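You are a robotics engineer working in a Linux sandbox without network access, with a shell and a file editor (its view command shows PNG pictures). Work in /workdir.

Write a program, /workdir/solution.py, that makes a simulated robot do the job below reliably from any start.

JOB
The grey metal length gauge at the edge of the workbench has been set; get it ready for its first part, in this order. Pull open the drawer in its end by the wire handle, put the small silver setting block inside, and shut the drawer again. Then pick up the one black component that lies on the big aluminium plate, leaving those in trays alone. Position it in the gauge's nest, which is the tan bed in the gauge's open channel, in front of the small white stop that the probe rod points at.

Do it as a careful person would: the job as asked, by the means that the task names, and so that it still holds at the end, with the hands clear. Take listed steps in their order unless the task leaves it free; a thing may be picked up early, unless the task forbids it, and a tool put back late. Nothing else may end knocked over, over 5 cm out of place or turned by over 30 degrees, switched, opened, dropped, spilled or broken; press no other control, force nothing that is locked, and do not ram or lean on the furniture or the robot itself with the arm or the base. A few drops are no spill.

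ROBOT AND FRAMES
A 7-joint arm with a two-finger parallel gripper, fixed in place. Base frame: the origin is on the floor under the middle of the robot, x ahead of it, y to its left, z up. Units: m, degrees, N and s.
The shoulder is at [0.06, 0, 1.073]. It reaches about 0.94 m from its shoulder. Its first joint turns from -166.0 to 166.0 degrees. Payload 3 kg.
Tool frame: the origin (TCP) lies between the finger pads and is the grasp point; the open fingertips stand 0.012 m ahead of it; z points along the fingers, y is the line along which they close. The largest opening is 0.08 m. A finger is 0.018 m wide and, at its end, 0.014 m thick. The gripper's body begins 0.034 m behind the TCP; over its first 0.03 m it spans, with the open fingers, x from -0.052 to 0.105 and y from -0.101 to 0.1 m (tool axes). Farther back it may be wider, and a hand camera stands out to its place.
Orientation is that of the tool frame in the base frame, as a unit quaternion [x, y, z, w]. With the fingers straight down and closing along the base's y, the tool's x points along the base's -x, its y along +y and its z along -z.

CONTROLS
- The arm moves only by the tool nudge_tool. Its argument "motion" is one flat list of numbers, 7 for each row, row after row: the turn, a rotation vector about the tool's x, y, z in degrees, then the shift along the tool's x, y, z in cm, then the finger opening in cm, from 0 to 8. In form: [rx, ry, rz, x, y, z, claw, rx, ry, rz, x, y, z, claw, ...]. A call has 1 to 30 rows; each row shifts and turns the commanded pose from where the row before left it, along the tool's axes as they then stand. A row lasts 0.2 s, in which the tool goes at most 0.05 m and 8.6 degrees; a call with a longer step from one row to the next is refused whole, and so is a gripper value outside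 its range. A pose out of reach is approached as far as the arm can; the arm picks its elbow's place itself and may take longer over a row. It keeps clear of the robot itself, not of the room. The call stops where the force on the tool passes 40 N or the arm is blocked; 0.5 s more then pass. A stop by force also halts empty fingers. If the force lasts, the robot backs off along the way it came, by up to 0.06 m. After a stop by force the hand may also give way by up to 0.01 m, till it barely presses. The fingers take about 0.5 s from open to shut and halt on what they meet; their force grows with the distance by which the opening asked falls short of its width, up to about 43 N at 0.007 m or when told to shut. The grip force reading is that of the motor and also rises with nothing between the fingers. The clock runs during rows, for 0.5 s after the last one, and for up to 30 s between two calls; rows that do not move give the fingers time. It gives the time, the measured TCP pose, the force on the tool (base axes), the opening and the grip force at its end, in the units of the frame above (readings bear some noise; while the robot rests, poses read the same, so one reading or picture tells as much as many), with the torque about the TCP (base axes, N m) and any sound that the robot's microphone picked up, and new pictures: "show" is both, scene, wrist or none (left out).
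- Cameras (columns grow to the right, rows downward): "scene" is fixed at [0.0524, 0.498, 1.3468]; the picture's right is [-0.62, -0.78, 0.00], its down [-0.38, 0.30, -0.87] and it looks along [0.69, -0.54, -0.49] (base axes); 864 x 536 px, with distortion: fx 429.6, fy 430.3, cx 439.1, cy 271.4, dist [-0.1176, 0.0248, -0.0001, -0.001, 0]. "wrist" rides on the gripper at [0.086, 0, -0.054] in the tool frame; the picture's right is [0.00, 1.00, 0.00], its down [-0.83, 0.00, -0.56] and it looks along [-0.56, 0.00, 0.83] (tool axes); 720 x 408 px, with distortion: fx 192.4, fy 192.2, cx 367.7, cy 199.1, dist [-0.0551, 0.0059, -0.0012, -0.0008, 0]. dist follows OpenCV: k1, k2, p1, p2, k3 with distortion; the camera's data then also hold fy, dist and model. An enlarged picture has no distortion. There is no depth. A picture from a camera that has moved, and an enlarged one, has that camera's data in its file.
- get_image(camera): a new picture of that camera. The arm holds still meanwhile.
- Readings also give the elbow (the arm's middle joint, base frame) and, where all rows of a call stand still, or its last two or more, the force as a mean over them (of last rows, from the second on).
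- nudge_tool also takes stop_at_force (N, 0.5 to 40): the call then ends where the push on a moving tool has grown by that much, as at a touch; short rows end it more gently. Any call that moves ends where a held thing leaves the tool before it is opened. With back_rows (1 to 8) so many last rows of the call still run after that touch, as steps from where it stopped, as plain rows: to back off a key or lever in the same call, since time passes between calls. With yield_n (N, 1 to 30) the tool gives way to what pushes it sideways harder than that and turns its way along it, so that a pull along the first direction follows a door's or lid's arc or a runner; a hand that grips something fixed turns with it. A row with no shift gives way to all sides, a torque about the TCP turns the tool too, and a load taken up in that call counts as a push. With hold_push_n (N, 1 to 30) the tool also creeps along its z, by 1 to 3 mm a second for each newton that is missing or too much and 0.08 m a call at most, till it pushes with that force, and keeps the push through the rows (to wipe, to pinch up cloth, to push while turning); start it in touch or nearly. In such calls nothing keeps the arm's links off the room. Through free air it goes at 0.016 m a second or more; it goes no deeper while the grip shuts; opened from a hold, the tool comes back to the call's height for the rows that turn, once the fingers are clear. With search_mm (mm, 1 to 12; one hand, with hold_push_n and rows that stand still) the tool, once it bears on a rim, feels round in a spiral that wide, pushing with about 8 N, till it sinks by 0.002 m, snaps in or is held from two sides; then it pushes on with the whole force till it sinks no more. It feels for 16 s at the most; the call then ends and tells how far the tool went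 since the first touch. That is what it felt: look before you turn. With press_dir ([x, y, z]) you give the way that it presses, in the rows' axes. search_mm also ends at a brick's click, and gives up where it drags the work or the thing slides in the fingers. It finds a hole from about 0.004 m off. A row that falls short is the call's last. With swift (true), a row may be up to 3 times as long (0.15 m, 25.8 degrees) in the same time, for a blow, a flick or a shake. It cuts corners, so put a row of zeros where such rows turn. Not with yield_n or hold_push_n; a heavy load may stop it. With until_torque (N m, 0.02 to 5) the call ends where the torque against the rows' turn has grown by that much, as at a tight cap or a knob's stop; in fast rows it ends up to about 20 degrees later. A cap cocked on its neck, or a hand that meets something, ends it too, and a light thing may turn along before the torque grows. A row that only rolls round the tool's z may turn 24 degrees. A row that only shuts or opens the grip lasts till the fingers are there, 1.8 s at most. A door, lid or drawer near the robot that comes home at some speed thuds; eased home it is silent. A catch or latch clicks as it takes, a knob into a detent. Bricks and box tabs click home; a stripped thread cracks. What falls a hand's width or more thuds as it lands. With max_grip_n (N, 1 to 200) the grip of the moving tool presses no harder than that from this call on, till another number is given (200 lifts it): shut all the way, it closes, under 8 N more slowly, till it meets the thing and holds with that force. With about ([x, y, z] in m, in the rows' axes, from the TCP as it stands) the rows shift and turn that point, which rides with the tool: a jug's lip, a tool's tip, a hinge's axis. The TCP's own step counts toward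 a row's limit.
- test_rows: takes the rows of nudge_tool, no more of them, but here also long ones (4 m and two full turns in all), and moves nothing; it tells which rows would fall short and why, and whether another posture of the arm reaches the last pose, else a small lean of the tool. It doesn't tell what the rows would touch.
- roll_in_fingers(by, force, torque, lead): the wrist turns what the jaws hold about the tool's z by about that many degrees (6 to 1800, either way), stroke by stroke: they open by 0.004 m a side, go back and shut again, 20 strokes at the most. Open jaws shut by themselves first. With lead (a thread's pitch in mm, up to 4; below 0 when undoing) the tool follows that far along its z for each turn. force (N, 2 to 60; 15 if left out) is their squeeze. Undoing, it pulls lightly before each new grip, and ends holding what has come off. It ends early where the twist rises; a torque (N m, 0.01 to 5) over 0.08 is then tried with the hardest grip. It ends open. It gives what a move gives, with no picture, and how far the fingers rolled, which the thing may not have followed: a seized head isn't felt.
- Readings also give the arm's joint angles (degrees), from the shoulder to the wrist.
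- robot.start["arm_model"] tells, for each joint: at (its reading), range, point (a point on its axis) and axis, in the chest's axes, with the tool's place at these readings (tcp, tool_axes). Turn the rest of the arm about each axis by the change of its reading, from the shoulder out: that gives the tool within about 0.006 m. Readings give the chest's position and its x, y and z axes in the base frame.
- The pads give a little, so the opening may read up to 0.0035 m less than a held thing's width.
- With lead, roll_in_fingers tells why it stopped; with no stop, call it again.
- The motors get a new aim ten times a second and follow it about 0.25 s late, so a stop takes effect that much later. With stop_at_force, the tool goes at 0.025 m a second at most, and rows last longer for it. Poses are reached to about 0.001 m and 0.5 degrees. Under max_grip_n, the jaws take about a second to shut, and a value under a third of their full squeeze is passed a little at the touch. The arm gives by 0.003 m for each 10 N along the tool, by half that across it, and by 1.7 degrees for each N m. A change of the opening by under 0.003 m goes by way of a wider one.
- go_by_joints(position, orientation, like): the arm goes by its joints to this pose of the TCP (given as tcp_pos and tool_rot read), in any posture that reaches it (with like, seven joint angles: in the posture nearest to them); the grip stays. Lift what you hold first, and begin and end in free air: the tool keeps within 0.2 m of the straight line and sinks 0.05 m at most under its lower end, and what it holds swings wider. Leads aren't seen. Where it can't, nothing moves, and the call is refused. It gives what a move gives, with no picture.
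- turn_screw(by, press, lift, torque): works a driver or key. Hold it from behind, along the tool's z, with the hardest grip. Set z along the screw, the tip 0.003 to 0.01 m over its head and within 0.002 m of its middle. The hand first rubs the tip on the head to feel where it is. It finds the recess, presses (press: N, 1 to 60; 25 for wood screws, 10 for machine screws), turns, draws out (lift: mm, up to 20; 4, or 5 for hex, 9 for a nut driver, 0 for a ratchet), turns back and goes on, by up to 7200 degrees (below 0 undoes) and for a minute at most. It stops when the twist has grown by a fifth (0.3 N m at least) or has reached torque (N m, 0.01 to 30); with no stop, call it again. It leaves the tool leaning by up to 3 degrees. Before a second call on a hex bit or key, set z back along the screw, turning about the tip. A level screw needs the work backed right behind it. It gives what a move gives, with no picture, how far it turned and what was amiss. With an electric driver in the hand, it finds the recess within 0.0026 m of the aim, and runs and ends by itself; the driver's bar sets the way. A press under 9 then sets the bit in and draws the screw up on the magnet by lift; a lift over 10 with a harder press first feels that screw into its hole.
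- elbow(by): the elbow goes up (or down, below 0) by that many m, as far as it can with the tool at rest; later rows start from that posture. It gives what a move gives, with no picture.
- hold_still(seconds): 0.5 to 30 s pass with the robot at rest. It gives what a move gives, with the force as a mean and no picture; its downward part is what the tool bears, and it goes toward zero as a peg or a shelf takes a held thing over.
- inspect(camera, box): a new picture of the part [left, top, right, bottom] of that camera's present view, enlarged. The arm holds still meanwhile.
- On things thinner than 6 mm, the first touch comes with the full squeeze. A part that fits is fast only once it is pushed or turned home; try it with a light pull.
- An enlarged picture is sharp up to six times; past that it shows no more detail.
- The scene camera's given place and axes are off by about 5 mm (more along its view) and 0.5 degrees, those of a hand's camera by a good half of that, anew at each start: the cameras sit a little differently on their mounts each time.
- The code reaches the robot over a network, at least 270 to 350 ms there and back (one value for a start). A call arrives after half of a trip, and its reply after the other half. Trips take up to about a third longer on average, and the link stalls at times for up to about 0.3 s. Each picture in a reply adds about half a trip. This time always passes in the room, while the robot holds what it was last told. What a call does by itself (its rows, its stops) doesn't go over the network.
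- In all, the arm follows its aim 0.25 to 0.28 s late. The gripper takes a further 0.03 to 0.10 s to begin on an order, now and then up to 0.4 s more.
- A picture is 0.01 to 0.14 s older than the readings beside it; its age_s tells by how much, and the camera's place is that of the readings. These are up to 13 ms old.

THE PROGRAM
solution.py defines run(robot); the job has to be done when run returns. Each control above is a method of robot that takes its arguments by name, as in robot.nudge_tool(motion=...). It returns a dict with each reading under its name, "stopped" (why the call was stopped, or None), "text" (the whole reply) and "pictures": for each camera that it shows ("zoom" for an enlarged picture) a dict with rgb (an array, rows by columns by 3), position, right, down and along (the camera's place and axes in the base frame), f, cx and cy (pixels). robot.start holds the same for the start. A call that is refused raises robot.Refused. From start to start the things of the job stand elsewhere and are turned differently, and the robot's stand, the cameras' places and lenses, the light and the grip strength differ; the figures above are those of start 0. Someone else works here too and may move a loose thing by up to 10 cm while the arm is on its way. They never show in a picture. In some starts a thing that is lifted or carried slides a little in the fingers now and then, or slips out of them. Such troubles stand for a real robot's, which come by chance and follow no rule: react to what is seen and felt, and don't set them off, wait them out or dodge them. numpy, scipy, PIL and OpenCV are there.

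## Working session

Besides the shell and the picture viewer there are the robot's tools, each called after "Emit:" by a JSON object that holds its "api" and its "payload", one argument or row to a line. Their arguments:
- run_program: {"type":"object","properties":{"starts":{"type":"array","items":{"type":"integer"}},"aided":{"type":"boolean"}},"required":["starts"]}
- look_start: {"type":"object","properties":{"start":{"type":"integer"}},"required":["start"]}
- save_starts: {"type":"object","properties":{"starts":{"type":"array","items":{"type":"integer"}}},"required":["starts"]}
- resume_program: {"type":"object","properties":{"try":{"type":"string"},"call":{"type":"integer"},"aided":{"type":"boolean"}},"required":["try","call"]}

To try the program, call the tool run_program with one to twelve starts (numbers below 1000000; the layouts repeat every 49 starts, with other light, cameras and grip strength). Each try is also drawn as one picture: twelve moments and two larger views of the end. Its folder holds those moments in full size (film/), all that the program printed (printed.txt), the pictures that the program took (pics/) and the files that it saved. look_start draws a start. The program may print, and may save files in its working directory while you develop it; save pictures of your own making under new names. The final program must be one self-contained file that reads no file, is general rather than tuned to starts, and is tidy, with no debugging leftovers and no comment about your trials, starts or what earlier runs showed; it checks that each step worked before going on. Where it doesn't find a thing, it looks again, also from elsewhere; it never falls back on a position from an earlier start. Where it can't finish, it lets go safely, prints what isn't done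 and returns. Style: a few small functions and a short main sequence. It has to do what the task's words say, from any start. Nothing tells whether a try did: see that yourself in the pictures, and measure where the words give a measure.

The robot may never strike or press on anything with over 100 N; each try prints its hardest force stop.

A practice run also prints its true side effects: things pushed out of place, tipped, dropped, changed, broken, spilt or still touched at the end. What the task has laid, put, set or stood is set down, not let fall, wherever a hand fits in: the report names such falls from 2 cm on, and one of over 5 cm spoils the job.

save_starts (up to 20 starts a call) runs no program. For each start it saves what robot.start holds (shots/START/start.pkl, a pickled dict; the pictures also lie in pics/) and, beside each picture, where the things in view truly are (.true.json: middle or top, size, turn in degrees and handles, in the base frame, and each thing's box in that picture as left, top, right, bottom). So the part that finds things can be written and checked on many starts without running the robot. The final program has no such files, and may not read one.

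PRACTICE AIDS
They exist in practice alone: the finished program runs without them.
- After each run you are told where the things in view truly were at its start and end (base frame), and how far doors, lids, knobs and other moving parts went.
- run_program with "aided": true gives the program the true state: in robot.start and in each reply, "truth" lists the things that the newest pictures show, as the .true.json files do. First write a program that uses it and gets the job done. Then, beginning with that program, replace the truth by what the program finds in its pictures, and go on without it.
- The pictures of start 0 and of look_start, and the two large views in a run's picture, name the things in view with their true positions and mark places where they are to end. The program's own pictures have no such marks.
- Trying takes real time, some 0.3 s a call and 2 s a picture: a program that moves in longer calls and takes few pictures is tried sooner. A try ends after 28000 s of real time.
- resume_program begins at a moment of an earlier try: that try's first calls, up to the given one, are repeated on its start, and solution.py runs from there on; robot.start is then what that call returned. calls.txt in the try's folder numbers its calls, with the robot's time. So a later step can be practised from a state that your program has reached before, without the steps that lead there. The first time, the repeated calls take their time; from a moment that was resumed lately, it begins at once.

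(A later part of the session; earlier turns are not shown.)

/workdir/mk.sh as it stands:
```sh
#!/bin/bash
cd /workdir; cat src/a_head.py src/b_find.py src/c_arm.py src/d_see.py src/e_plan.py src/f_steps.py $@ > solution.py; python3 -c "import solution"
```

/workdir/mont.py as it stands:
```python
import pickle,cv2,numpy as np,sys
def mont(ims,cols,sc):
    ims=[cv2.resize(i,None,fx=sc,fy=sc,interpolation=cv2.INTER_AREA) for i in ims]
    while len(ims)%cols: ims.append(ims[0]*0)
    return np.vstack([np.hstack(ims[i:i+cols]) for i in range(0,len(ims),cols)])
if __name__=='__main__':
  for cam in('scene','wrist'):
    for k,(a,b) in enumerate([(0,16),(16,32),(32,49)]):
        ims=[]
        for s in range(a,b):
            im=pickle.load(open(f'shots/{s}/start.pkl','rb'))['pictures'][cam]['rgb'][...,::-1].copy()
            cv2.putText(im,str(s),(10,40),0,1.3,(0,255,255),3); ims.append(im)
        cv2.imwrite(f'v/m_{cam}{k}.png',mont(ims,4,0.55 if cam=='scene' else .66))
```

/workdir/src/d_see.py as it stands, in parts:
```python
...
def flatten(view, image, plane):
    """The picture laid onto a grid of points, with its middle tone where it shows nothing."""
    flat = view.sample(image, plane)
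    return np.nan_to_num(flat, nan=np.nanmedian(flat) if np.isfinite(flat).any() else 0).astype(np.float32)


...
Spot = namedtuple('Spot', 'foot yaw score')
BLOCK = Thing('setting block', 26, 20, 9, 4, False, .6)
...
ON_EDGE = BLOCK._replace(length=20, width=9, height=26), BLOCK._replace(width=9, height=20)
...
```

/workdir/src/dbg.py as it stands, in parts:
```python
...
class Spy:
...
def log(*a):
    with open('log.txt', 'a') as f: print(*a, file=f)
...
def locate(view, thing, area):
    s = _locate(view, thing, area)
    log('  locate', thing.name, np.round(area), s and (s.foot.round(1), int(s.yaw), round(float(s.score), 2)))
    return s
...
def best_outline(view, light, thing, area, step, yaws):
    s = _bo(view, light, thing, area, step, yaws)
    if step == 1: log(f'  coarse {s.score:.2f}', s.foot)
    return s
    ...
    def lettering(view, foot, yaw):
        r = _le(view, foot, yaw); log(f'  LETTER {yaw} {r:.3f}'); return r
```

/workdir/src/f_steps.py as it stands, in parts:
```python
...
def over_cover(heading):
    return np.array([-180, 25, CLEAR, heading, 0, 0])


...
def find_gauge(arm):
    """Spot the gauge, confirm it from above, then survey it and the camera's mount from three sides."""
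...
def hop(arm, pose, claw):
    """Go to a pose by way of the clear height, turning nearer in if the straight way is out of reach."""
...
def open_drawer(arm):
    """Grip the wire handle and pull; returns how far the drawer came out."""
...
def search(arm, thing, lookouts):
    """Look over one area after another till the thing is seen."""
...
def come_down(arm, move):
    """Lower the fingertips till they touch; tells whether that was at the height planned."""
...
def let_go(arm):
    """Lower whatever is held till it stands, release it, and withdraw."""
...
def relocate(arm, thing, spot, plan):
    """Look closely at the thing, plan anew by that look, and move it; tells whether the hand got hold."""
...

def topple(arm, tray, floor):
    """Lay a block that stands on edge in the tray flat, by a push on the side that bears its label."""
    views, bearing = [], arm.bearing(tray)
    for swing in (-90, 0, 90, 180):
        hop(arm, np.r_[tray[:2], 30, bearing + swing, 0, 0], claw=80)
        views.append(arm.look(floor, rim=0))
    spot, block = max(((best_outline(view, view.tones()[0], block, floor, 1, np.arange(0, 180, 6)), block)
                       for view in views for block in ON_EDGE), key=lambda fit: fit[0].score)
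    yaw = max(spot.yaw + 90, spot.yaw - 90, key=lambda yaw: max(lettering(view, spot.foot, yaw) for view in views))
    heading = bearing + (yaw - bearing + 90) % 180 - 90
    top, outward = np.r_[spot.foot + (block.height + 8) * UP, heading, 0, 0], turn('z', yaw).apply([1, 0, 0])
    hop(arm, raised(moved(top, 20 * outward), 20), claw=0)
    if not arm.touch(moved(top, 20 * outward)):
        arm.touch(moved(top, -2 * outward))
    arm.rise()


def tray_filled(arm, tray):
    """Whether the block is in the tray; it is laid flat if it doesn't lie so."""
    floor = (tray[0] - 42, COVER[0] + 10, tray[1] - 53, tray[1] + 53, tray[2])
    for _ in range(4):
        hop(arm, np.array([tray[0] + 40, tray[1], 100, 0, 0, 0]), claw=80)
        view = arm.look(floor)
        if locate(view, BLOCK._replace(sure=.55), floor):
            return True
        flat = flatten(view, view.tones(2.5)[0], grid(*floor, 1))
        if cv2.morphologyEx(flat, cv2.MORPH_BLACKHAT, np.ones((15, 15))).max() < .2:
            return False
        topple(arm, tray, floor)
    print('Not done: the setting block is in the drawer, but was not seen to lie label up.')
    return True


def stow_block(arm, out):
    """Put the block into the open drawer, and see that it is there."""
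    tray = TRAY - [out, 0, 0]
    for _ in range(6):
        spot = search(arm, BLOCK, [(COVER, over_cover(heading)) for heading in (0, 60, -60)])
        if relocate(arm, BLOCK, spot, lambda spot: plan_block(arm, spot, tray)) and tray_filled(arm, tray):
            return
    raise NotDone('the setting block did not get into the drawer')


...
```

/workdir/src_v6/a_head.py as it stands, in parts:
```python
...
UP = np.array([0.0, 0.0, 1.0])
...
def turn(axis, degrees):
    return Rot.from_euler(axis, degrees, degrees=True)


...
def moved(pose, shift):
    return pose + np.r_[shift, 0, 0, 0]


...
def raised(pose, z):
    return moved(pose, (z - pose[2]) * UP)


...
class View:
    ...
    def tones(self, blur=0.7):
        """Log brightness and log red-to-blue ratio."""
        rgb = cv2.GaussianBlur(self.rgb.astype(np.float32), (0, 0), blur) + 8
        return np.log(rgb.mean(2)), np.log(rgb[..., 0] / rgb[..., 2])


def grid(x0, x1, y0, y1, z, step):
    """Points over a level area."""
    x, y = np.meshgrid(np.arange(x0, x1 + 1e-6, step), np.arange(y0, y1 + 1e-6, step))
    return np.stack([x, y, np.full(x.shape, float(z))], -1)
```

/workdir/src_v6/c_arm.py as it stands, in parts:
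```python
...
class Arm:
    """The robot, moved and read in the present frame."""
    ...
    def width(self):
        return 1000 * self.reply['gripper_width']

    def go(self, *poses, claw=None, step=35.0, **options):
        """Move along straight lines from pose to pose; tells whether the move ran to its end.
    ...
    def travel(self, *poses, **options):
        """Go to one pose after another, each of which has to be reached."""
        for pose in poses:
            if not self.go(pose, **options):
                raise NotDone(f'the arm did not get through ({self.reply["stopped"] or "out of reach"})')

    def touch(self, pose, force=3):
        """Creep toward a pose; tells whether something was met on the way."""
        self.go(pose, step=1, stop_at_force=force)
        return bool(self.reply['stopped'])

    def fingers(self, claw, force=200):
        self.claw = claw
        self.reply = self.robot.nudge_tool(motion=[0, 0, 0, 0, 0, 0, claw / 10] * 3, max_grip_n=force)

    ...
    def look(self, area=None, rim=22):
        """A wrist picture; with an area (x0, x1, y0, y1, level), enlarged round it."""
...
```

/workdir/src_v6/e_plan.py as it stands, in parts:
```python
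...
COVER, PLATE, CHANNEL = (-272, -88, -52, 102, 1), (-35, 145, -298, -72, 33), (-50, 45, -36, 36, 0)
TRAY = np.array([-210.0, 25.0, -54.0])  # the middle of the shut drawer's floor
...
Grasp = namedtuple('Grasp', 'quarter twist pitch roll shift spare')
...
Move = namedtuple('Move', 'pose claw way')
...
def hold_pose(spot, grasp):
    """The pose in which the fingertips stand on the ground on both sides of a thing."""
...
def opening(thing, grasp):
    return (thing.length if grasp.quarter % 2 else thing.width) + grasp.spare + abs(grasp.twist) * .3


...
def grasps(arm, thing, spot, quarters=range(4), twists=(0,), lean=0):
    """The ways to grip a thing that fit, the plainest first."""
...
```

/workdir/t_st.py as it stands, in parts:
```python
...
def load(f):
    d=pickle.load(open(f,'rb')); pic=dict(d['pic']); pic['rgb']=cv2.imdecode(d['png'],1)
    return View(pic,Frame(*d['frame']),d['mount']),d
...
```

Emit:
{"api": "run_program", "payload": {
  "starts": [1,2,3,4,5,6]
}}

```text
start 1: the program ran to its end; ended at 79 s after 39 calls; force stops 0; side effects: setting block was dropped, not set down; setting block was let fall 10 cm into its place; picture: runs/069_start1/film.png
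truly, at the start (base frame, m): gauge drawer middle [0.59, 0.263, 0.79], slid to 0.0 (shut 0.0, open 0.15); setting block middle [0.52, 0.286, 0.837], turned -13.0 degrees; finished component middle [0.912, 0.253, 0.868], turned 135.0 degrees; gauge nest top [0.746, 0.385, 0.832], turned 45.0 degrees; steel rod middle [0.676, 0.343, 0.836], turned 45.0 degrees; finished component middle [0.693, 0.205, 0.824], turned 45.0 degrees; thin air tube middle [0.67, 0.464, 0.821]; finished component middle [0.693, 0.204, 0.807], turned 45.0 degrees; finished component middle [0.716, 0.228, 0.807], turned 46.0 degrees; finished component middle [0.7, 0.151, 0.824], turned 44.0 degrees; finished component middle [0.724, 0.174, 0.824], turned 46.0 degrees; finished component middle [0.747, 0.197, 0.824], turned 44.0 degrees
truly, at the end (base frame, m): gauge drawer middle [0.498, 0.171, 0.79], slid to 0.1301 (shut 0.0, open 0.15); setting block middle [0.516, 0.188, 0.783], turned -164.0 degrees; gauge drawer tray top [0.489, 0.162, 0.778], turned 45.0 degrees; finished component middle [0.912, 0.253, 0.868], turned 135.0 degrees; gauge nest top [0.746, 0.385, 0.832], turned 45.0 degrees; finished component middle [0.693, 0.205, 0.824], turned 45.0 degrees; finished component middle [0.7, 0.151, 0.824], turned 44.0 degrees; finished component middle [0.693, 0.204, 0.807], turned 45.0 degrees; finished component middle [0.724, 0.174, 0.824], turned 46.0 degrees; finished component middle [0.716, 0.228, 0.807], turned 46.0 degrees; steel rod middle [0.676, 0.343, 0.836], turned 45.0 degrees; finished component middle [0.731, 0.12, 0.824], turned 46.0 degrees; finished component middle [0.747, 0.197, 0.824], turned 44.0 degrees; finished component middle [0.754, 0.144, 0.824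], turned 43.0 degrees; finished component middle [0.771, 0.221, 0.824], turned 45.0 degrees; finished component middle [0.761, 0.091, 0.841], turned 44.0 degrees
truly, parts that move: gauge drawer slides from 0 (shut) to 150 (open) mm: 0 at the start, 0 to 130.1 on the way, 130.1 at the end; reset button slides from 0 (shut) to 4 (open) mm: -0 at the start, -0 to -0 on the way, -0 at the end; gauge button slides from 0 (shut) to 4 (open) mm: -0 at the start, -0 to -0 on the way, -0 at the end; nip button slides from 0 (shut) to 4 (open) mm: -0 at the start, -0 to -0 on the way, -0 at the end; bench power switch turns from 0 (shut) to 90 (open) degrees: 90 at the start, 90 to 90 on the way, 90 at the end
True

start 2: the program crashed; ended at 86 s after 38 calls; force stops 0; side effects: setting block was dropped, not set down; setting block was let fall 10 cm into its place; picture: runs/069_start2/film.png
truly, at the start (base frame, m): gauge drawer middle [0.59, 0.263, 0.79], slid to 0.0 (shut 0.0, open 0.15); setting block middle [0.518, 0.246, 0.837], turned -60.0 degrees; finished component middle [0.87, 0.269, 0.868], turned -130.0 degrees; gauge nest top [0.746, 0.385, 0.832], turned 45.0 degrees; reset button middle [0.589, -0.072, 0.837], slid to -0.0 (shut 0.0, open 0.004); gauge button middle [0.554, -0.106, 0.837], slid to -0.0 (shut 0.0, open 0.004); nip button middle [0.519, -0.141, 0.837], slid to -0.0 (shut 0.0, open 0.004); bench power switch middle [0.482, -0.179, 0.84], turned to 90.0 degrees (shut 0.0, open 90.0); finished component middle [0.7, 0.151, 0.824], turned 44.0 degrees; finished component middle [0.693, 0.205, 0.824], turned 45.0 degrees; finished component middle [0.731, 0.12, 0.824], turned 46.0 degrees; finished component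 middle [0.761, 0.091, 0.841], turned 44.0 degrees; finished component middle [0.724, 0.174, 0.824], turned 46.0 degrees; finished component middle [0.693, 0.204, 0.807], turned 45.0 degrees; finished component middle [0.754, 0.144, 0.824], turned 43.0 degrees; first far bristle tips middle [0.851, 0.068, 0.928], slid to -0.0 (shut 0.0, open 0.028)
truly, at the end (base frame, m): gauge drawer middle [0.5, 0.172, 0.79], slid to 0.1286 (shut 0.0, open 0.15); setting block middle [0.535, 0.244, 0.783], turned 9.0 degrees; gauge drawer tray top [0.49, 0.163, 0.778], turned 45.0 degrees; finished component middle [0.87, 0.269, 0.868], turned -130.0 degrees; gauge nest top [0.746, 0.385, 0.832], turned 45.0 degrees; finished component middle [0.693, 0.205, 0.824], turned 45.0 degrees; finished component middle [0.7, 0.151, 0.824], turned 44.0 degrees; finished component middle [0.693, 0.204, 0.807], turned 45.0 degrees; finished component middle [0.724, 0.174, 0.824], turned 46.0 degrees; steel rod middle [0.676, 0.343, 0.836], turned 45.0 degrees; finished component middle [0.716, 0.228, 0.807], turned 46.0 degrees; finished component middle [0.731, 0.12, 0.824], turned 46.0 degrees; finished component middle [0.747, 0.197, 0.824], turned 44.0 degrees; finished component middle [0.754, 0.144, 0.824], turned 43.0 degrees; reset button middle [0.589, -0.072, 0.837], slid to -0.0 (shut 0.0, open 0.004); finished component middle [0.761, 0.091, 0.841], turned 44.0 degrees
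truly, parts that move: gauge drawer slides from 0 (shut) to 150 (open) mm: 0 at the start, 0 to 130.4 on the way, 128.6 at the end; reset button slides from 0 (shut) to 4 (open) mm: -0 at the start, -0 to -0 on the way, -0 at the end; gauge button slides from 0 (shut) to 4 (open) mm: -0 at the start, -0 to -0 on the way, -0 at the end; nip button slides from 0 (shut) to 4 (open) mm: -0 at the start, -0 to -0 on the way, -0 at the end; bench power switch turns from 0 (shut) to 90 (open) degrees: 90 at the start, 90 to 90 on the way, 90 at the end; first far bristle tips slides from 0 (shut) to 28 (open) mm: -0 at the start, -0 to -0 on the way, -0 at the end
Traceback (most recent call last):
  File "solution.py", line 819, in run
    globals()["_run"](Spy(robot))
    ~~~~~~~~~~~~~~~~~^^^^^^^^^^^^
  File "solution.py", line 869, in _run
    print(tray_filled(arm, tray))
          ~~~~~~~~~~~^^^^^^^^^^^
  File "solution.py", line 721, in tray_filled
    hop(arm, np.array([tray[0] + 40, tray[1], 100, 0, 0, 0]), claw=80)
    ~~~^^^^^^^^^^^^^^^^^^^^^^^^^^^^^^^^^^^^^^^^^^^^^^^^^^^^^^^^^^^^^^^
  File "solution.py", line 599, in hop
    arm.travel(*([there, pose] if pose[2] < CLEAR else [pose]), claw=claw)
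    ~~~~~~~~~~^^^^^^^^^^^^^^^^^^^^^^^^^^^^^^^^^^^^^^^^^^^^^^^^^^^^^^^^^^^^
  File "solution.py", line 219, in travel
    raise NotDone(f'the arm did not get through ({self.reply["stopped"] or "out of reach"})')
<run_path>.NotDone: the arm did not get through (out of reach)

start 3: the program ran to its end; ended at 82 s after 39 calls; force stops 0; side effects: setting block was dropped, not set down; setting block was let fall 6 cm into its place; picture: runs/069_start3/film.png
truly, at the start (base frame, m): gauge drawer middle [0.454, -0.381, 0.79], slid to 0.0 (shut 0.0, open 0.15); setting block middle [0.409, -0.361, 0.837], turned 107.0 degrees; gauge drawer tray top [0.44, -0.381, 0.778], turned 0.0 degrees; finished component middle [0.712, -0.62, 0.868], turned -85.0 degrees; gauge nest top [0.65, -0.405, 0.832], turned 0.0 degrees; steel rod middle [0.571, -0.386, 0.836], turned 0.0 degrees; finished component middle [0.485, -0.496, 0.824], turned 0.0 degrees; finished component middle [0.485, -0.496, 0.807], turned 0.0 degrees; finished component middle [0.452, -0.538, 0.824], turned -1.0 degrees; finished component middle [0.485, -0.539, 0.824], turned 1.0 degrees; finished component middle [0.518, -0.496, 0.807], turned 1.0 degrees; finished component middle [0.518, -0.539, 0.824], turned -1.0 degrees; finished component middle [0.452, -0.581, 0.824], turned 1.0 degrees; thin air tube middle [0.652, -0.296, 0.821]; finished component middle [0.485, -0.582, 0.824], turned -2.0 degrees; finished component middle [0.551, -0.539, 0.824], turned 0.0 degrees
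truly, at the end (base frame, m): gauge drawer middle [0.322, -0.381, 0.79], slid to 0.1317 (shut 0.0, open 0.15); setting block middle [0.337, -0.365, 0.783], turned -149.0 degrees; gauge drawer tray top [0.308, -0.381, 0.778], turned 0.0 degrees; gauge nest top [0.65, -0.405, 0.832], turned 0.0 degrees; finished component middle [0.452, -0.538, 0.824], turned -1.0 degrees; finished component middle [0.485, -0.496, 0.807], turned 0.0 degrees; finished component middle [0.485, -0.539, 0.824], turned 1.0 degrees; finished component middle [0.518, -0.496, 0.807], turned 1.0 degrees; steel rod middle [0.571, -0.386, 0.836], turned 0.0 degrees; finished component middle [0.452, -0.581, 0.824], turned 1.0 degrees; finished component middle [0.485, -0.582, 0.824], turned -2.0 degrees; finished component middle [0.453, -0.624, 0.841], turned -1.0 degrees; blister tray middle [0.518, -0.602, 0.839], turned 0.0 degrees; blister tray middle [0.518, -0.603, 0.822], turned 0.0 degrees; blister tray middle [0.518, -0.603, 0.805], turned 0.0 degrees; blister tray middle [0.517, -0.603, 0.788], turned 0.0 degrees
truly, parts that move: gauge drawer slides from 0 (shut) to 150 (open) mm: 0 at the start, 0 to 132.7 on the way, 131.7 at the end; reset button slides from 0 (shut) to 4 (open) mm: -0 at the start, -0 to -0 on the way, -0 at the end; gauge button slides from 0 (shut) to 4 (open) mm: -0 at the start, -0 to -0 on the way, -0 at the end; nip button slides from 0 (shut) to 4 (open) mm: -0 at the start, -0 to -0 on the way, -0 at the end; bench power switch turns from 0 (shut) to 90 (open) degrees: 90 at the start, 90 to 90 on the way, 90 at the end
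True

start 4: the program ran to its end; ended at 320 s after 140 calls; force stops 0; side effects: setting block tipped; setting block was dropped, not set down; setting block was let fall 6 cm into its place; picture: runs/069_start4/film.png
truly, at the start (base frame, m): gauge drawer middle [0.263, -0.52, 0.79], slid to 0.0 (shut 0.0, open 0.15); setting block middle [0.332, -0.578, 0.837], turned -123.0 degrees; gauge drawer tray top [0.254, -0.51, 0.778], turned -45.0 degrees; finished component middle [0.231, -0.807, 0.868], turned 113.0 degrees; gauge nest top [0.386, -0.675, 0.832], turned -45.0 degrees; steel rod middle [0.344, -0.606, 0.836], turned -45.0 degrees; thin air tube middle [0.464, -0.599, 0.821]
truly, at the end (base frame, m): gauge drawer middle [0.172, -0.428, 0.79], slid to 0.1296 (shut 0.0, open 0.15); setting block middle [0.203, -0.466, 0.783], turned -136.0 degrees; gauge drawer tray top [0.162, -0.418, 0.778], turned -45.0 degrees; finished component middle [0.231, -0.807, 0.868], turned 113.0 degrees; gauge nest top [0.386, -0.675, 0.832], turned -45.0 degrees; finished component middle [0.205, -0.623, 0.824], turned -45.0 degrees; finished component middle [0.151, -0.63, 0.824], turned -46.0 degrees; finished component middle [0.205, -0.622, 0.807], turned -45.0 degrees; steel rod middle [0.344, -0.606, 0.836], turned -45.0 degrees; finished component middle [0.174, -0.653, 0.824], turned -44.0 degrees; finished component middle [0.228, -0.646, 0.807], turned -44.0 degrees; finished component middle [0.121, -0.66, 0.824], turned -44.0 degrees; finished component middle [0.198, -0.676, 0.824], turned -46.0 degrees; finished component middle [0.144, -0.683, 0.824], turned -47.0 degrees; finished component middle [0.221, -0.7, 0.824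], turned -45.0 degrees; finished component middle [0.091, -0.691, 0.841], turned -46.0 degrees
truly, parts that move: gauge drawer slides from 0 (shut) to 150 (open) mm: 0 at the start, 0 to 129.6 on the way, 129.6 at the end; reset button slides from 0 (shut) to 4 (open) mm: -0 at the start, -0 to -0 on the way, -0 at the end; gauge button slides from 0 (shut) to 4 (open) mm: -0 at the start, -0 to -0 on the way, -0 at the end; nip button slides from 0 (shut) to 4 (open) mm: -0 at the start, -0 to -0 on the way, -0 at the end; bench power switch turns from 0 (shut) to 90 (open) degrees: 90 at the start, 90 to 90 on the way, 90 at the end; gauge probe slides from 0 (shut) to 36 (open) mm: -0 at the start, -0 to -0 on the way, -0 at the end
Not done: the setting block is in the drawer, but was not seen to lie label up.
True

start 5: the program ran to its end; ended at 79 s after 39 calls; force stops 0; side effects: setting block was dropped, not set down; setting block was let fall 6 cm into its place; picture: runs/069_start5/film.png
truly, at the start (base frame, m): gauge drawer middle [0.59, 0.263, 0.79], slid to 0.0 (shut 0.0, open 0.15); setting block middle [0.621, 0.252, 0.837], turned 100.0 degrees; finished component middle [0.887, 0.375, 0.868], turned 7.0 degrees; gauge nest top [0.746, 0.385, 0.832], turned 45.0 degrees; finished component middle [0.693, 0.205, 0.824], turned 45.0 degrees; steel rod middle [0.676, 0.343, 0.836], turned 45.0 degrees; finished component middle [0.7, 0.151, 0.824], turned 44.0 degrees; finished component middle [0.693, 0.204, 0.807], turned 45.0 degrees; finished component middle [0.724, 0.174, 0.824], turned 46.0 degrees; finished component middle [0.716, 0.228, 0.807], turned 46.0 degrees; finished component middle [0.731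, 0.12, 0.824], turned 46.0 degrees; finished component middle [0.747, 0.197, 0.824], turned 44.0 degrees; reset button middle [0.589, -0.072, 0.837], slid to -0.0 (shut 0.0, open 0.004); finished component middle [0.754, 0.144, 0.824], turned 43.0 degrees; gauge button middle [0.554, -0.106, 0.837], slid to -0.0 (shut 0.0, open 0.004); finished component middle [0.771, 0.221, 0.824], turned 45.0 degrees
truly, at the end (base frame, m): gauge drawer middle [0.497, 0.17, 0.79], slid to 0.1318 (shut 0.0, open 0.15); setting block middle [0.504, 0.185, 0.783], turned 75.0 degrees; gauge drawer tray top [0.487, 0.161, 0.778], turned 45.0 degrees; finished component middle [0.887, 0.375, 0.868], turned 7.0 degrees; gauge nest top [0.746, 0.385, 0.832], turned 45.0 degrees; finished component middle [0.693, 0.205, 0.824], turned 45.0 degrees; finished component middle [0.7, 0.151, 0.824], turned 44.0 degrees; finished component middle [0.693, 0.204, 0.807], turned 45.0 degrees; finished component middle [0.724, 0.174, 0.824], turned 46.0 degrees; finished component middle [0.716, 0.228, 0.807], turned 46.0 degrees; steel rod middle [0.676, 0.343, 0.836], turned 45.0 degrees; finished component middle [0.731, 0.12, 0.824], turned 46.0 degrees; finished component middle [0.747, 0.197, 0.824], turned 44.0 degrees; finished component middle [0.754, 0.144, 0.824], turned 43.0 degrees; finished component middle [0.771, 0.221, 0.824], turned 45.0 degrees; finished component middle [0.761, 0.091, 0.841], turned 44.0 degrees
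truly, parts that move: gauge drawer slides from 0 (shut) to 150 (open) mm: 0 at the start, 0 to 131.8 on the way, 131.8 at the end; reset button slides from 0 (shut) to 4 (open) mm: -0 at the start, -0 to -0 on the way, -0 at the end; gauge button slides from 0 (shut) to 4 (open) mm: -0 at the start, -0 to -0 on the way, -0 at the end; nip button slides from 0 (shut) to 4 (open) mm: -0 at the start, -0 to -0 on the way, -0 at the end; bench power switch turns from 0 (shut) to 90 (open) degrees: 90 at the start, 90 to 90 on the way, 90 at the end
True

start 6: the program ran to its end; ended at 343 s after 144 calls; force stops 0; side effects: setting block tipped; setting block was dropped, not set down; setting block was let fall 6 cm into its place; picture: runs/069_start6/film.png
truly, at the start (base frame, m): gauge drawer middle [0.231, 0.504, 0.79], slid to 0.0 (shut 0.0, open 0.15); setting block middle [0.25, 0.452, 0.837], turned -96.0 degrees; gauge drawer tray top [0.231, 0.49, 0.778], turned 90.0 degrees; finished component middle [0.464, 0.735, 0.868], turned -14.0 degrees; gauge nest top [0.255, 0.7, 0.832], turned 90.0 degrees; steel rod middle [0.235, 0.621, 0.836], turned 90.0 degrees; finished component middle [0.345, 0.535, 0.824], turned 90.0 degrees; finished component middle [0.388, 0.502, 0.824], turned 89.0 degrees; finished component middle [0.345, 0.535, 0.807], turned 90.0 degrees; finished component middle [0.388, 0.535, 0.824], turned 91.0 degrees; finished component middle [0.345, 0.568, 0.807], turned 91.0 degrees; finished component middle [0.388, 0.568, 0.824], turned 89.0 degrees; finished component middle [0.431, 0.502, 0.824], turned 91.0 degrees; finished component middle [0.389, 0.601, 0.824], turned 90.0 degrees; thin air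 tube middle [0.145, 0.702, 0.821]; finished component middle [0.431, 0.535, 0.824], turned 88.0 degrees
truly, at the end (base frame, m): gauge drawer middle [0.231, 0.374, 0.79], slid to 0.1293 (shut 0.0, open 0.15); setting block middle [0.204, 0.439, 0.783], turned 105.0 degrees; gauge drawer tray top [0.231, 0.361, 0.778], turned 90.0 degrees; finished component middle [0.464, 0.735, 0.868], turned -14.0 degrees; gauge nest top [0.255, 0.7, 0.832], turned 90.0 degrees; finished component middle [0.388, 0.502, 0.824], turned 89.0 degrees; finished component middle [0.345, 0.535, 0.824], turned 90.0 degrees; gauge button middle [0.467, 0.217, 0.837], slid to -0.0 (shut 0.0, open 0.004); finished component middle [0.345, 0.535, 0.807], turned 90.0 degrees; finished component middle [0.388, 0.535, 0.824], turned 91.0 degrees; finished component middle [0.431, 0.502, 0.824], turned 91.0 degrees; nip button middle [0.467, 0.167, 0.837], slid to -0.0 (shut 0.0, open 0.004); finished component middle [0.345, 0.568, 0.807], turned 91.0 degrees; finished component middle [0.431, 0.535, 0.824], turned 88.0 degrees; finished component middle [0.388, 0.568, 0.824], turned 89.0 degrees; finished component middle [0.474, 0.503, 0.841], turned 89.0 degrees
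truly, parts that move: gauge drawer slides from 0 (shut) to 150 (open) mm: 0 at the start, 0 to 129.3 on the way, 129.3 at the end; reset button slides from 0 (shut) to 4 (open) mm: -0 at the start, -0 to -0 on the way, -0 at the end; gauge button slides from 0 (shut) to 4 (open) mm: -0 at the start, -0 to -0 on the way, -0 at the end; nip button slides from 0 (shut) to 4 (open) mm: -0 at the start, -0 to -0 on the way, -0 at the end; bench power switch turns from 0 (shut) to 90 (open) degrees: 90 at the start, 90 to 90 on the way, 90 at the end
Not done: the setting block is in the drawer, but was not seen to lie label up.
True
```

```bash
cd /workdir && cp final_d.py solution.py; grep -v miss runs/069_start2/log.txt | tail -12 | cut -c1-170; grep -E "coarse|TRAY|LETTER|locate" runs/069_start4/log.txt | head -30 | cut -c1-150; python3 - <<'EOF'
import glob,cv2,os,pickle
from mont import mont
ims=[]
for s in (1,3,4,5,6):
    n=0
    for f in sorted(glob.glob(f'runs/069_start{s}/p[0-9]*.pkl')):
        r=pickle.load(open(f,'rb'))
        if r['stack'][-2] not in ('tray_filled','topple') or n>4: continue
        n+=1
        im=cv2.resize(cv2.imdecode(r['png'],1)[...,::-1],(480,272)); cv2.putText(im,f'{s} '+os.path.basename(f)[:3],(5,22),0,.7,(0,255,255),2); ims.append(im)
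cv2.imwrite('v/a.png',mont(ims,4,1))
EOF
```

```text
  [28] nudge t63 [-259.8   62.5  164.6] [-104.1   -0.     0.5] F [ 0.7  0.5 -0.8] w32.0/0 [ 22   0   7 130   0  49  87]  
  [29] nudge t65 [-261.9   62.    65.1] [-104.1    0.3    0. ] F [-0.3 -0.3 -1. ] w32.0/0 [ 22  11   6 134  -2  36  89]  
  [30] nudge t66 [-260.5   62.8   25. ] [-104.    -0.3   -0.2] F [0.3 0.9 0.7] w32.0/0 [ 22  16   6 134  -3  31  89]  
  [31] nudge t70 [-259.3   62.3   13.3] [-104.    -0.1   -0.2] F [-0.5 -0.5  0.7] w32.0/0 [ 22  18   6 133  -3  29  89] stopped in row 17: the force on the tool changed b
  [32] nudge t72 [-260.1   62.9   17.7] [-103.7   -0.     0. ] F [-0.2 -0.6 -0.3] w32.0/0 [ 22  17   6 134  -3  29  89]  
  [33] nudge t74 [-260.2   63.    17.3] [-103.7   -0.     0. ] F [-0.6 -0.3 -0.6] w18.9/22 [ 22  17   6 134  -4  29  89]  
  [34] nudge t80 [-320.7   24.8   70.5] [10.9 43.6 -1.2] F [0.1 0.4 0.6] w18.9/22 [ -61   39   67  133 -159   -6   97] stopped in row 26: the arm was blocked; the command
DROP [-331.41467617   18.21876135   25.           29.68090663   51.39836636    0.        ] w 18.9
  [35] nudge t82 [-321.    25.2   70.7] [10.8 43.6 -0.7] F [ 0.6 -0.2 -1.1] w33.9/0 [ -61   39   67  133 -159   -6   97]  
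  [36] nudge t83 [-321.    25.5   74. ] [10.7 43.7 -0.6] F [-0.3  0.2  0.7] w33.9/0 [ -61   38   67  133 -158   -7   97] stopped in row 2: the arm was blocked; the comman
  [37] nudge t84 [-321.9   27.   164.8] [10.5 43.6 -0.4] F [1.2 0.1 0. ] w33.9/0 [ -72   22   77  134 -136  -20   85]  
  [38] nudge t86 [-313.7   26.6  163.6] [ 6.6 27.3 -0.5] F [ 0.1 -0.6  0.7] w79.9/0 [ -10    9   22  120 -154  -33  120]  
  coarse 0.87 [-108.   31.    1.]
  locate setting block [-272  -88  -52  102    1] (array([-108.2,   30.8,    1. ]), 102, 0.72)
  coarse 0.87 [-108.   31.    1.]
  locate setting block [-272  -88  -52  102    1] (array([-108.2,   30.8,    1. ]), 102, 0.73)
  coarse 0.30 [-277.5410352   20.         -54.       ]
  locate setting block [-382. -262.  -28.   78.  -54.] None
  TRAY 0.33
  coarse 0.49 [-282.5410352   30.         -54.       ]
  coarse 0.53 [-282.5410352   27.         -54.       ]
  coarse 0.37 [-262.5410352   78.         -54.       ]
  coarse 0.41 [-381.5410352    5.         -54.       ]
  coarse 0.35 [-291.5410352    3.         -54.       ]
  coarse 0.43 [-381.5410352   50.         -54.       ]
  coarse 0.41 [-369.5410352   44.         -54.       ]
  coarse 0.37 [-375.5410352   45.         -54.       ]
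  LETTER 180 0.000
  LETTER 180 0.011
  LETTER 180 0.008
  LETTER 180 0.000
  LETTER 0 0.000
  LETTER 0 0.000
  LETTER 0 0.000
  LETTER 0 0.000
  coarse 0.29 [-381.5410352  -28.         -54.       ]
  locate setting block [-382. -262.  -28.   78.  -54.] None
  TRAY 0.28
  coarse 0.52 [-283.5410352   30.         -54.       ]
  coarse 0.51 [-282.5410352   27.         -54.       ]
  coarse 0.35 [-262.5410352   78.         -54.       ]
  coarse 0.38 [-381.5410352    5.         -54.       ]
```

View /workdir/v/a.png

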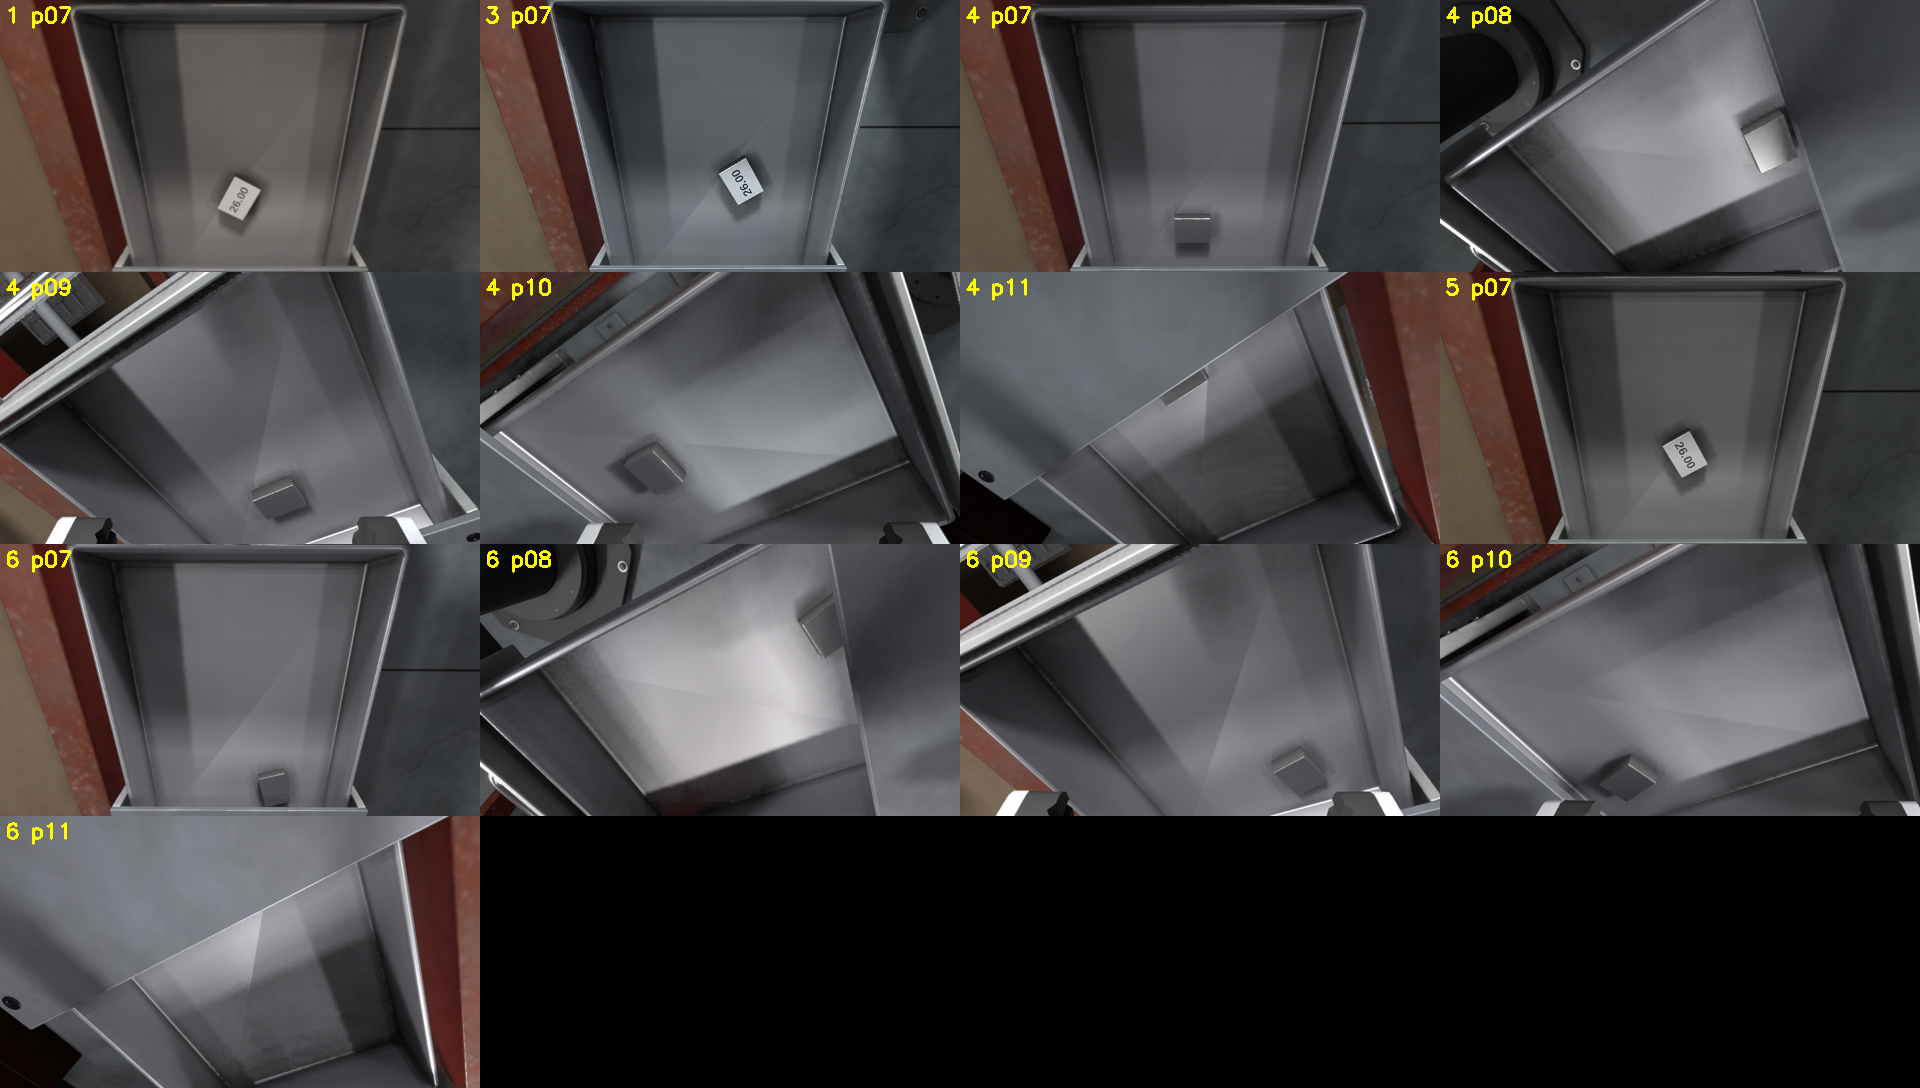

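```bash
cd /workdir && python3 - <<'EOF'
f=open('src/f_steps.py').read()
a=f.index('def topple'); b=f.index('def stow_block')
f=f[:a]+'''def topple(arm, tray, floor):
    """Push a block that stands on edge in the tray over, from its label's side; tells whether there was one."""
    views, bearing = [], arm.bearing(tray)
    for swing in (-90, 0, 90, 180):
        hop(arm, np.r_[tray[:2], 30, bearing + swing, 0, 0], claw=80)
        views.append(arm.look(floor, rim=0))
    spot, block = max(((best_outline(view, view.tones()[0], block, floor, 1, np.arange(0, 180, 6)), block)
                       for view in views for block in ON_EDGE), key=lambda fit: fit[0].score)
    if spot.score < block.sure:
        return False
    yaw = max(spot.yaw + 90, spot.yaw - 90, key=lambda yaw: max(lettering(view, spot.foot, yaw) for view in views))
    top = np.r_[spot.foot + (block.height + 8) * UP, bearing + (yaw - bearing + 90) % 180 - 90, 0, 0]
    before, past = (moved(top, turn('z', yaw).apply([x, 0, 0])) for x in (20, -2))
    hop(arm, raised(before, 20), claw=0)
    if not arm.touch(before):
        arm.touch(past)
    return True


def tray_filled(arm, tray):
    """Whether the block is in the tray, any way up; one that stands on edge is laid flat."""
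    floor = (tray[0] - 42, COVER[0] + 10, tray[1] - 53, tray[1] + 53, tray[2])
    for _ in range(3):
        hop(arm, np.array([tray[0] + 40, tray[1], 100, 0, 0, 0]), claw=80)
        view = arm.look(floor)
        if locate(view, BLOCK._replace(sure=.55), floor):
            return True
        flat = flatten(view, view.tones(2.5)[0], grid(*floor, 1))
        if cv2.morphologyEx(flat, cv2.MORPH_BLACKHAT, np.ones((15, 15))).max() < .2:
            return False
        if not topple(arm, tray, floor):
            break
    print('The setting block is in the drawer, but was not seen to lie label up.')
    return True


'''+f[b:]
open('src/f_steps.py','w').write(f)
EOF
cat > src/x_dropc.py <<'EOF'

import random
def _run(robot):
  arm = Arm(robot)
  try:
    find_gauge(arm)
    out = open_drawer(arm)
    rnd = random.Random(int(abs(robot.start['pictures']['scene']['position'][0]) * 1e6))
    tray = TRAY - [out, 0, 0]
    q = rnd.choice((0, 1)); flip = rnd.choice((0, 180))
    P = np.array([-180, 85, 1.])
    def plan(spot):
        g = next(grasps(arm, BLOCK, spot, quarters=(q, q + 2)))
        pose = hold_pose(spot, g)
        return Move(pose, opening(BLOCK, g), [moved(pose, 12 * UP), np.r_[P[:2], 25, -90, 0, 0]])
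    for _ in range(3):
        if relocate(arm, BLOCK, search(arm, BLOCK, [(COVER, over_cover(0))]), plan): break
    g = Grasp(0, 0, -35, 0, 0, 12); claw = 32 + 6 * q
    pose = hold_pose(Spot(P, -90, 1), g)
    come_down(arm, Move(pose, claw, [])); arm.go(moved(arm.pose(), 2 * UP)); arm.fingers(0, force=25)
    arm.travel(moved(pose, 25 * UP), np.r_[P[:2], 35, -90, 53, 0]); arm.touch(np.r_[P[:2], 0, -90, 53, 0]); here = arm.pose(); arm.fingers(claw)
    arm.travel(moved(here, 30 * UP), np.r_[P[0], here[1] - 6, 45, -90, 0, 0])
    h = 20 if q else 26
    arm.travel(np.r_[P[0], here[1] - 6, h + 4, -90, 0, 0]); arm.fingers(0, force=25)
    end = np.r_[tray[0] + rnd.uniform(-10, 25), tray[1] + rnd.uniform(-15, 15), 60, rnd.uniform(-130, 110), 0, 0]
    log('STAND', q, end, arm.width())
    arm.travel(raised(arm.pose(), 60), end, raised(end, -10)); let_go(arm)
    print(tray_filled(arm, tray))
  except NotDone as e: print(e)
EOF
./mk.sh src/dbg.py src/x_dropc.py
```

```text
(no output)
```

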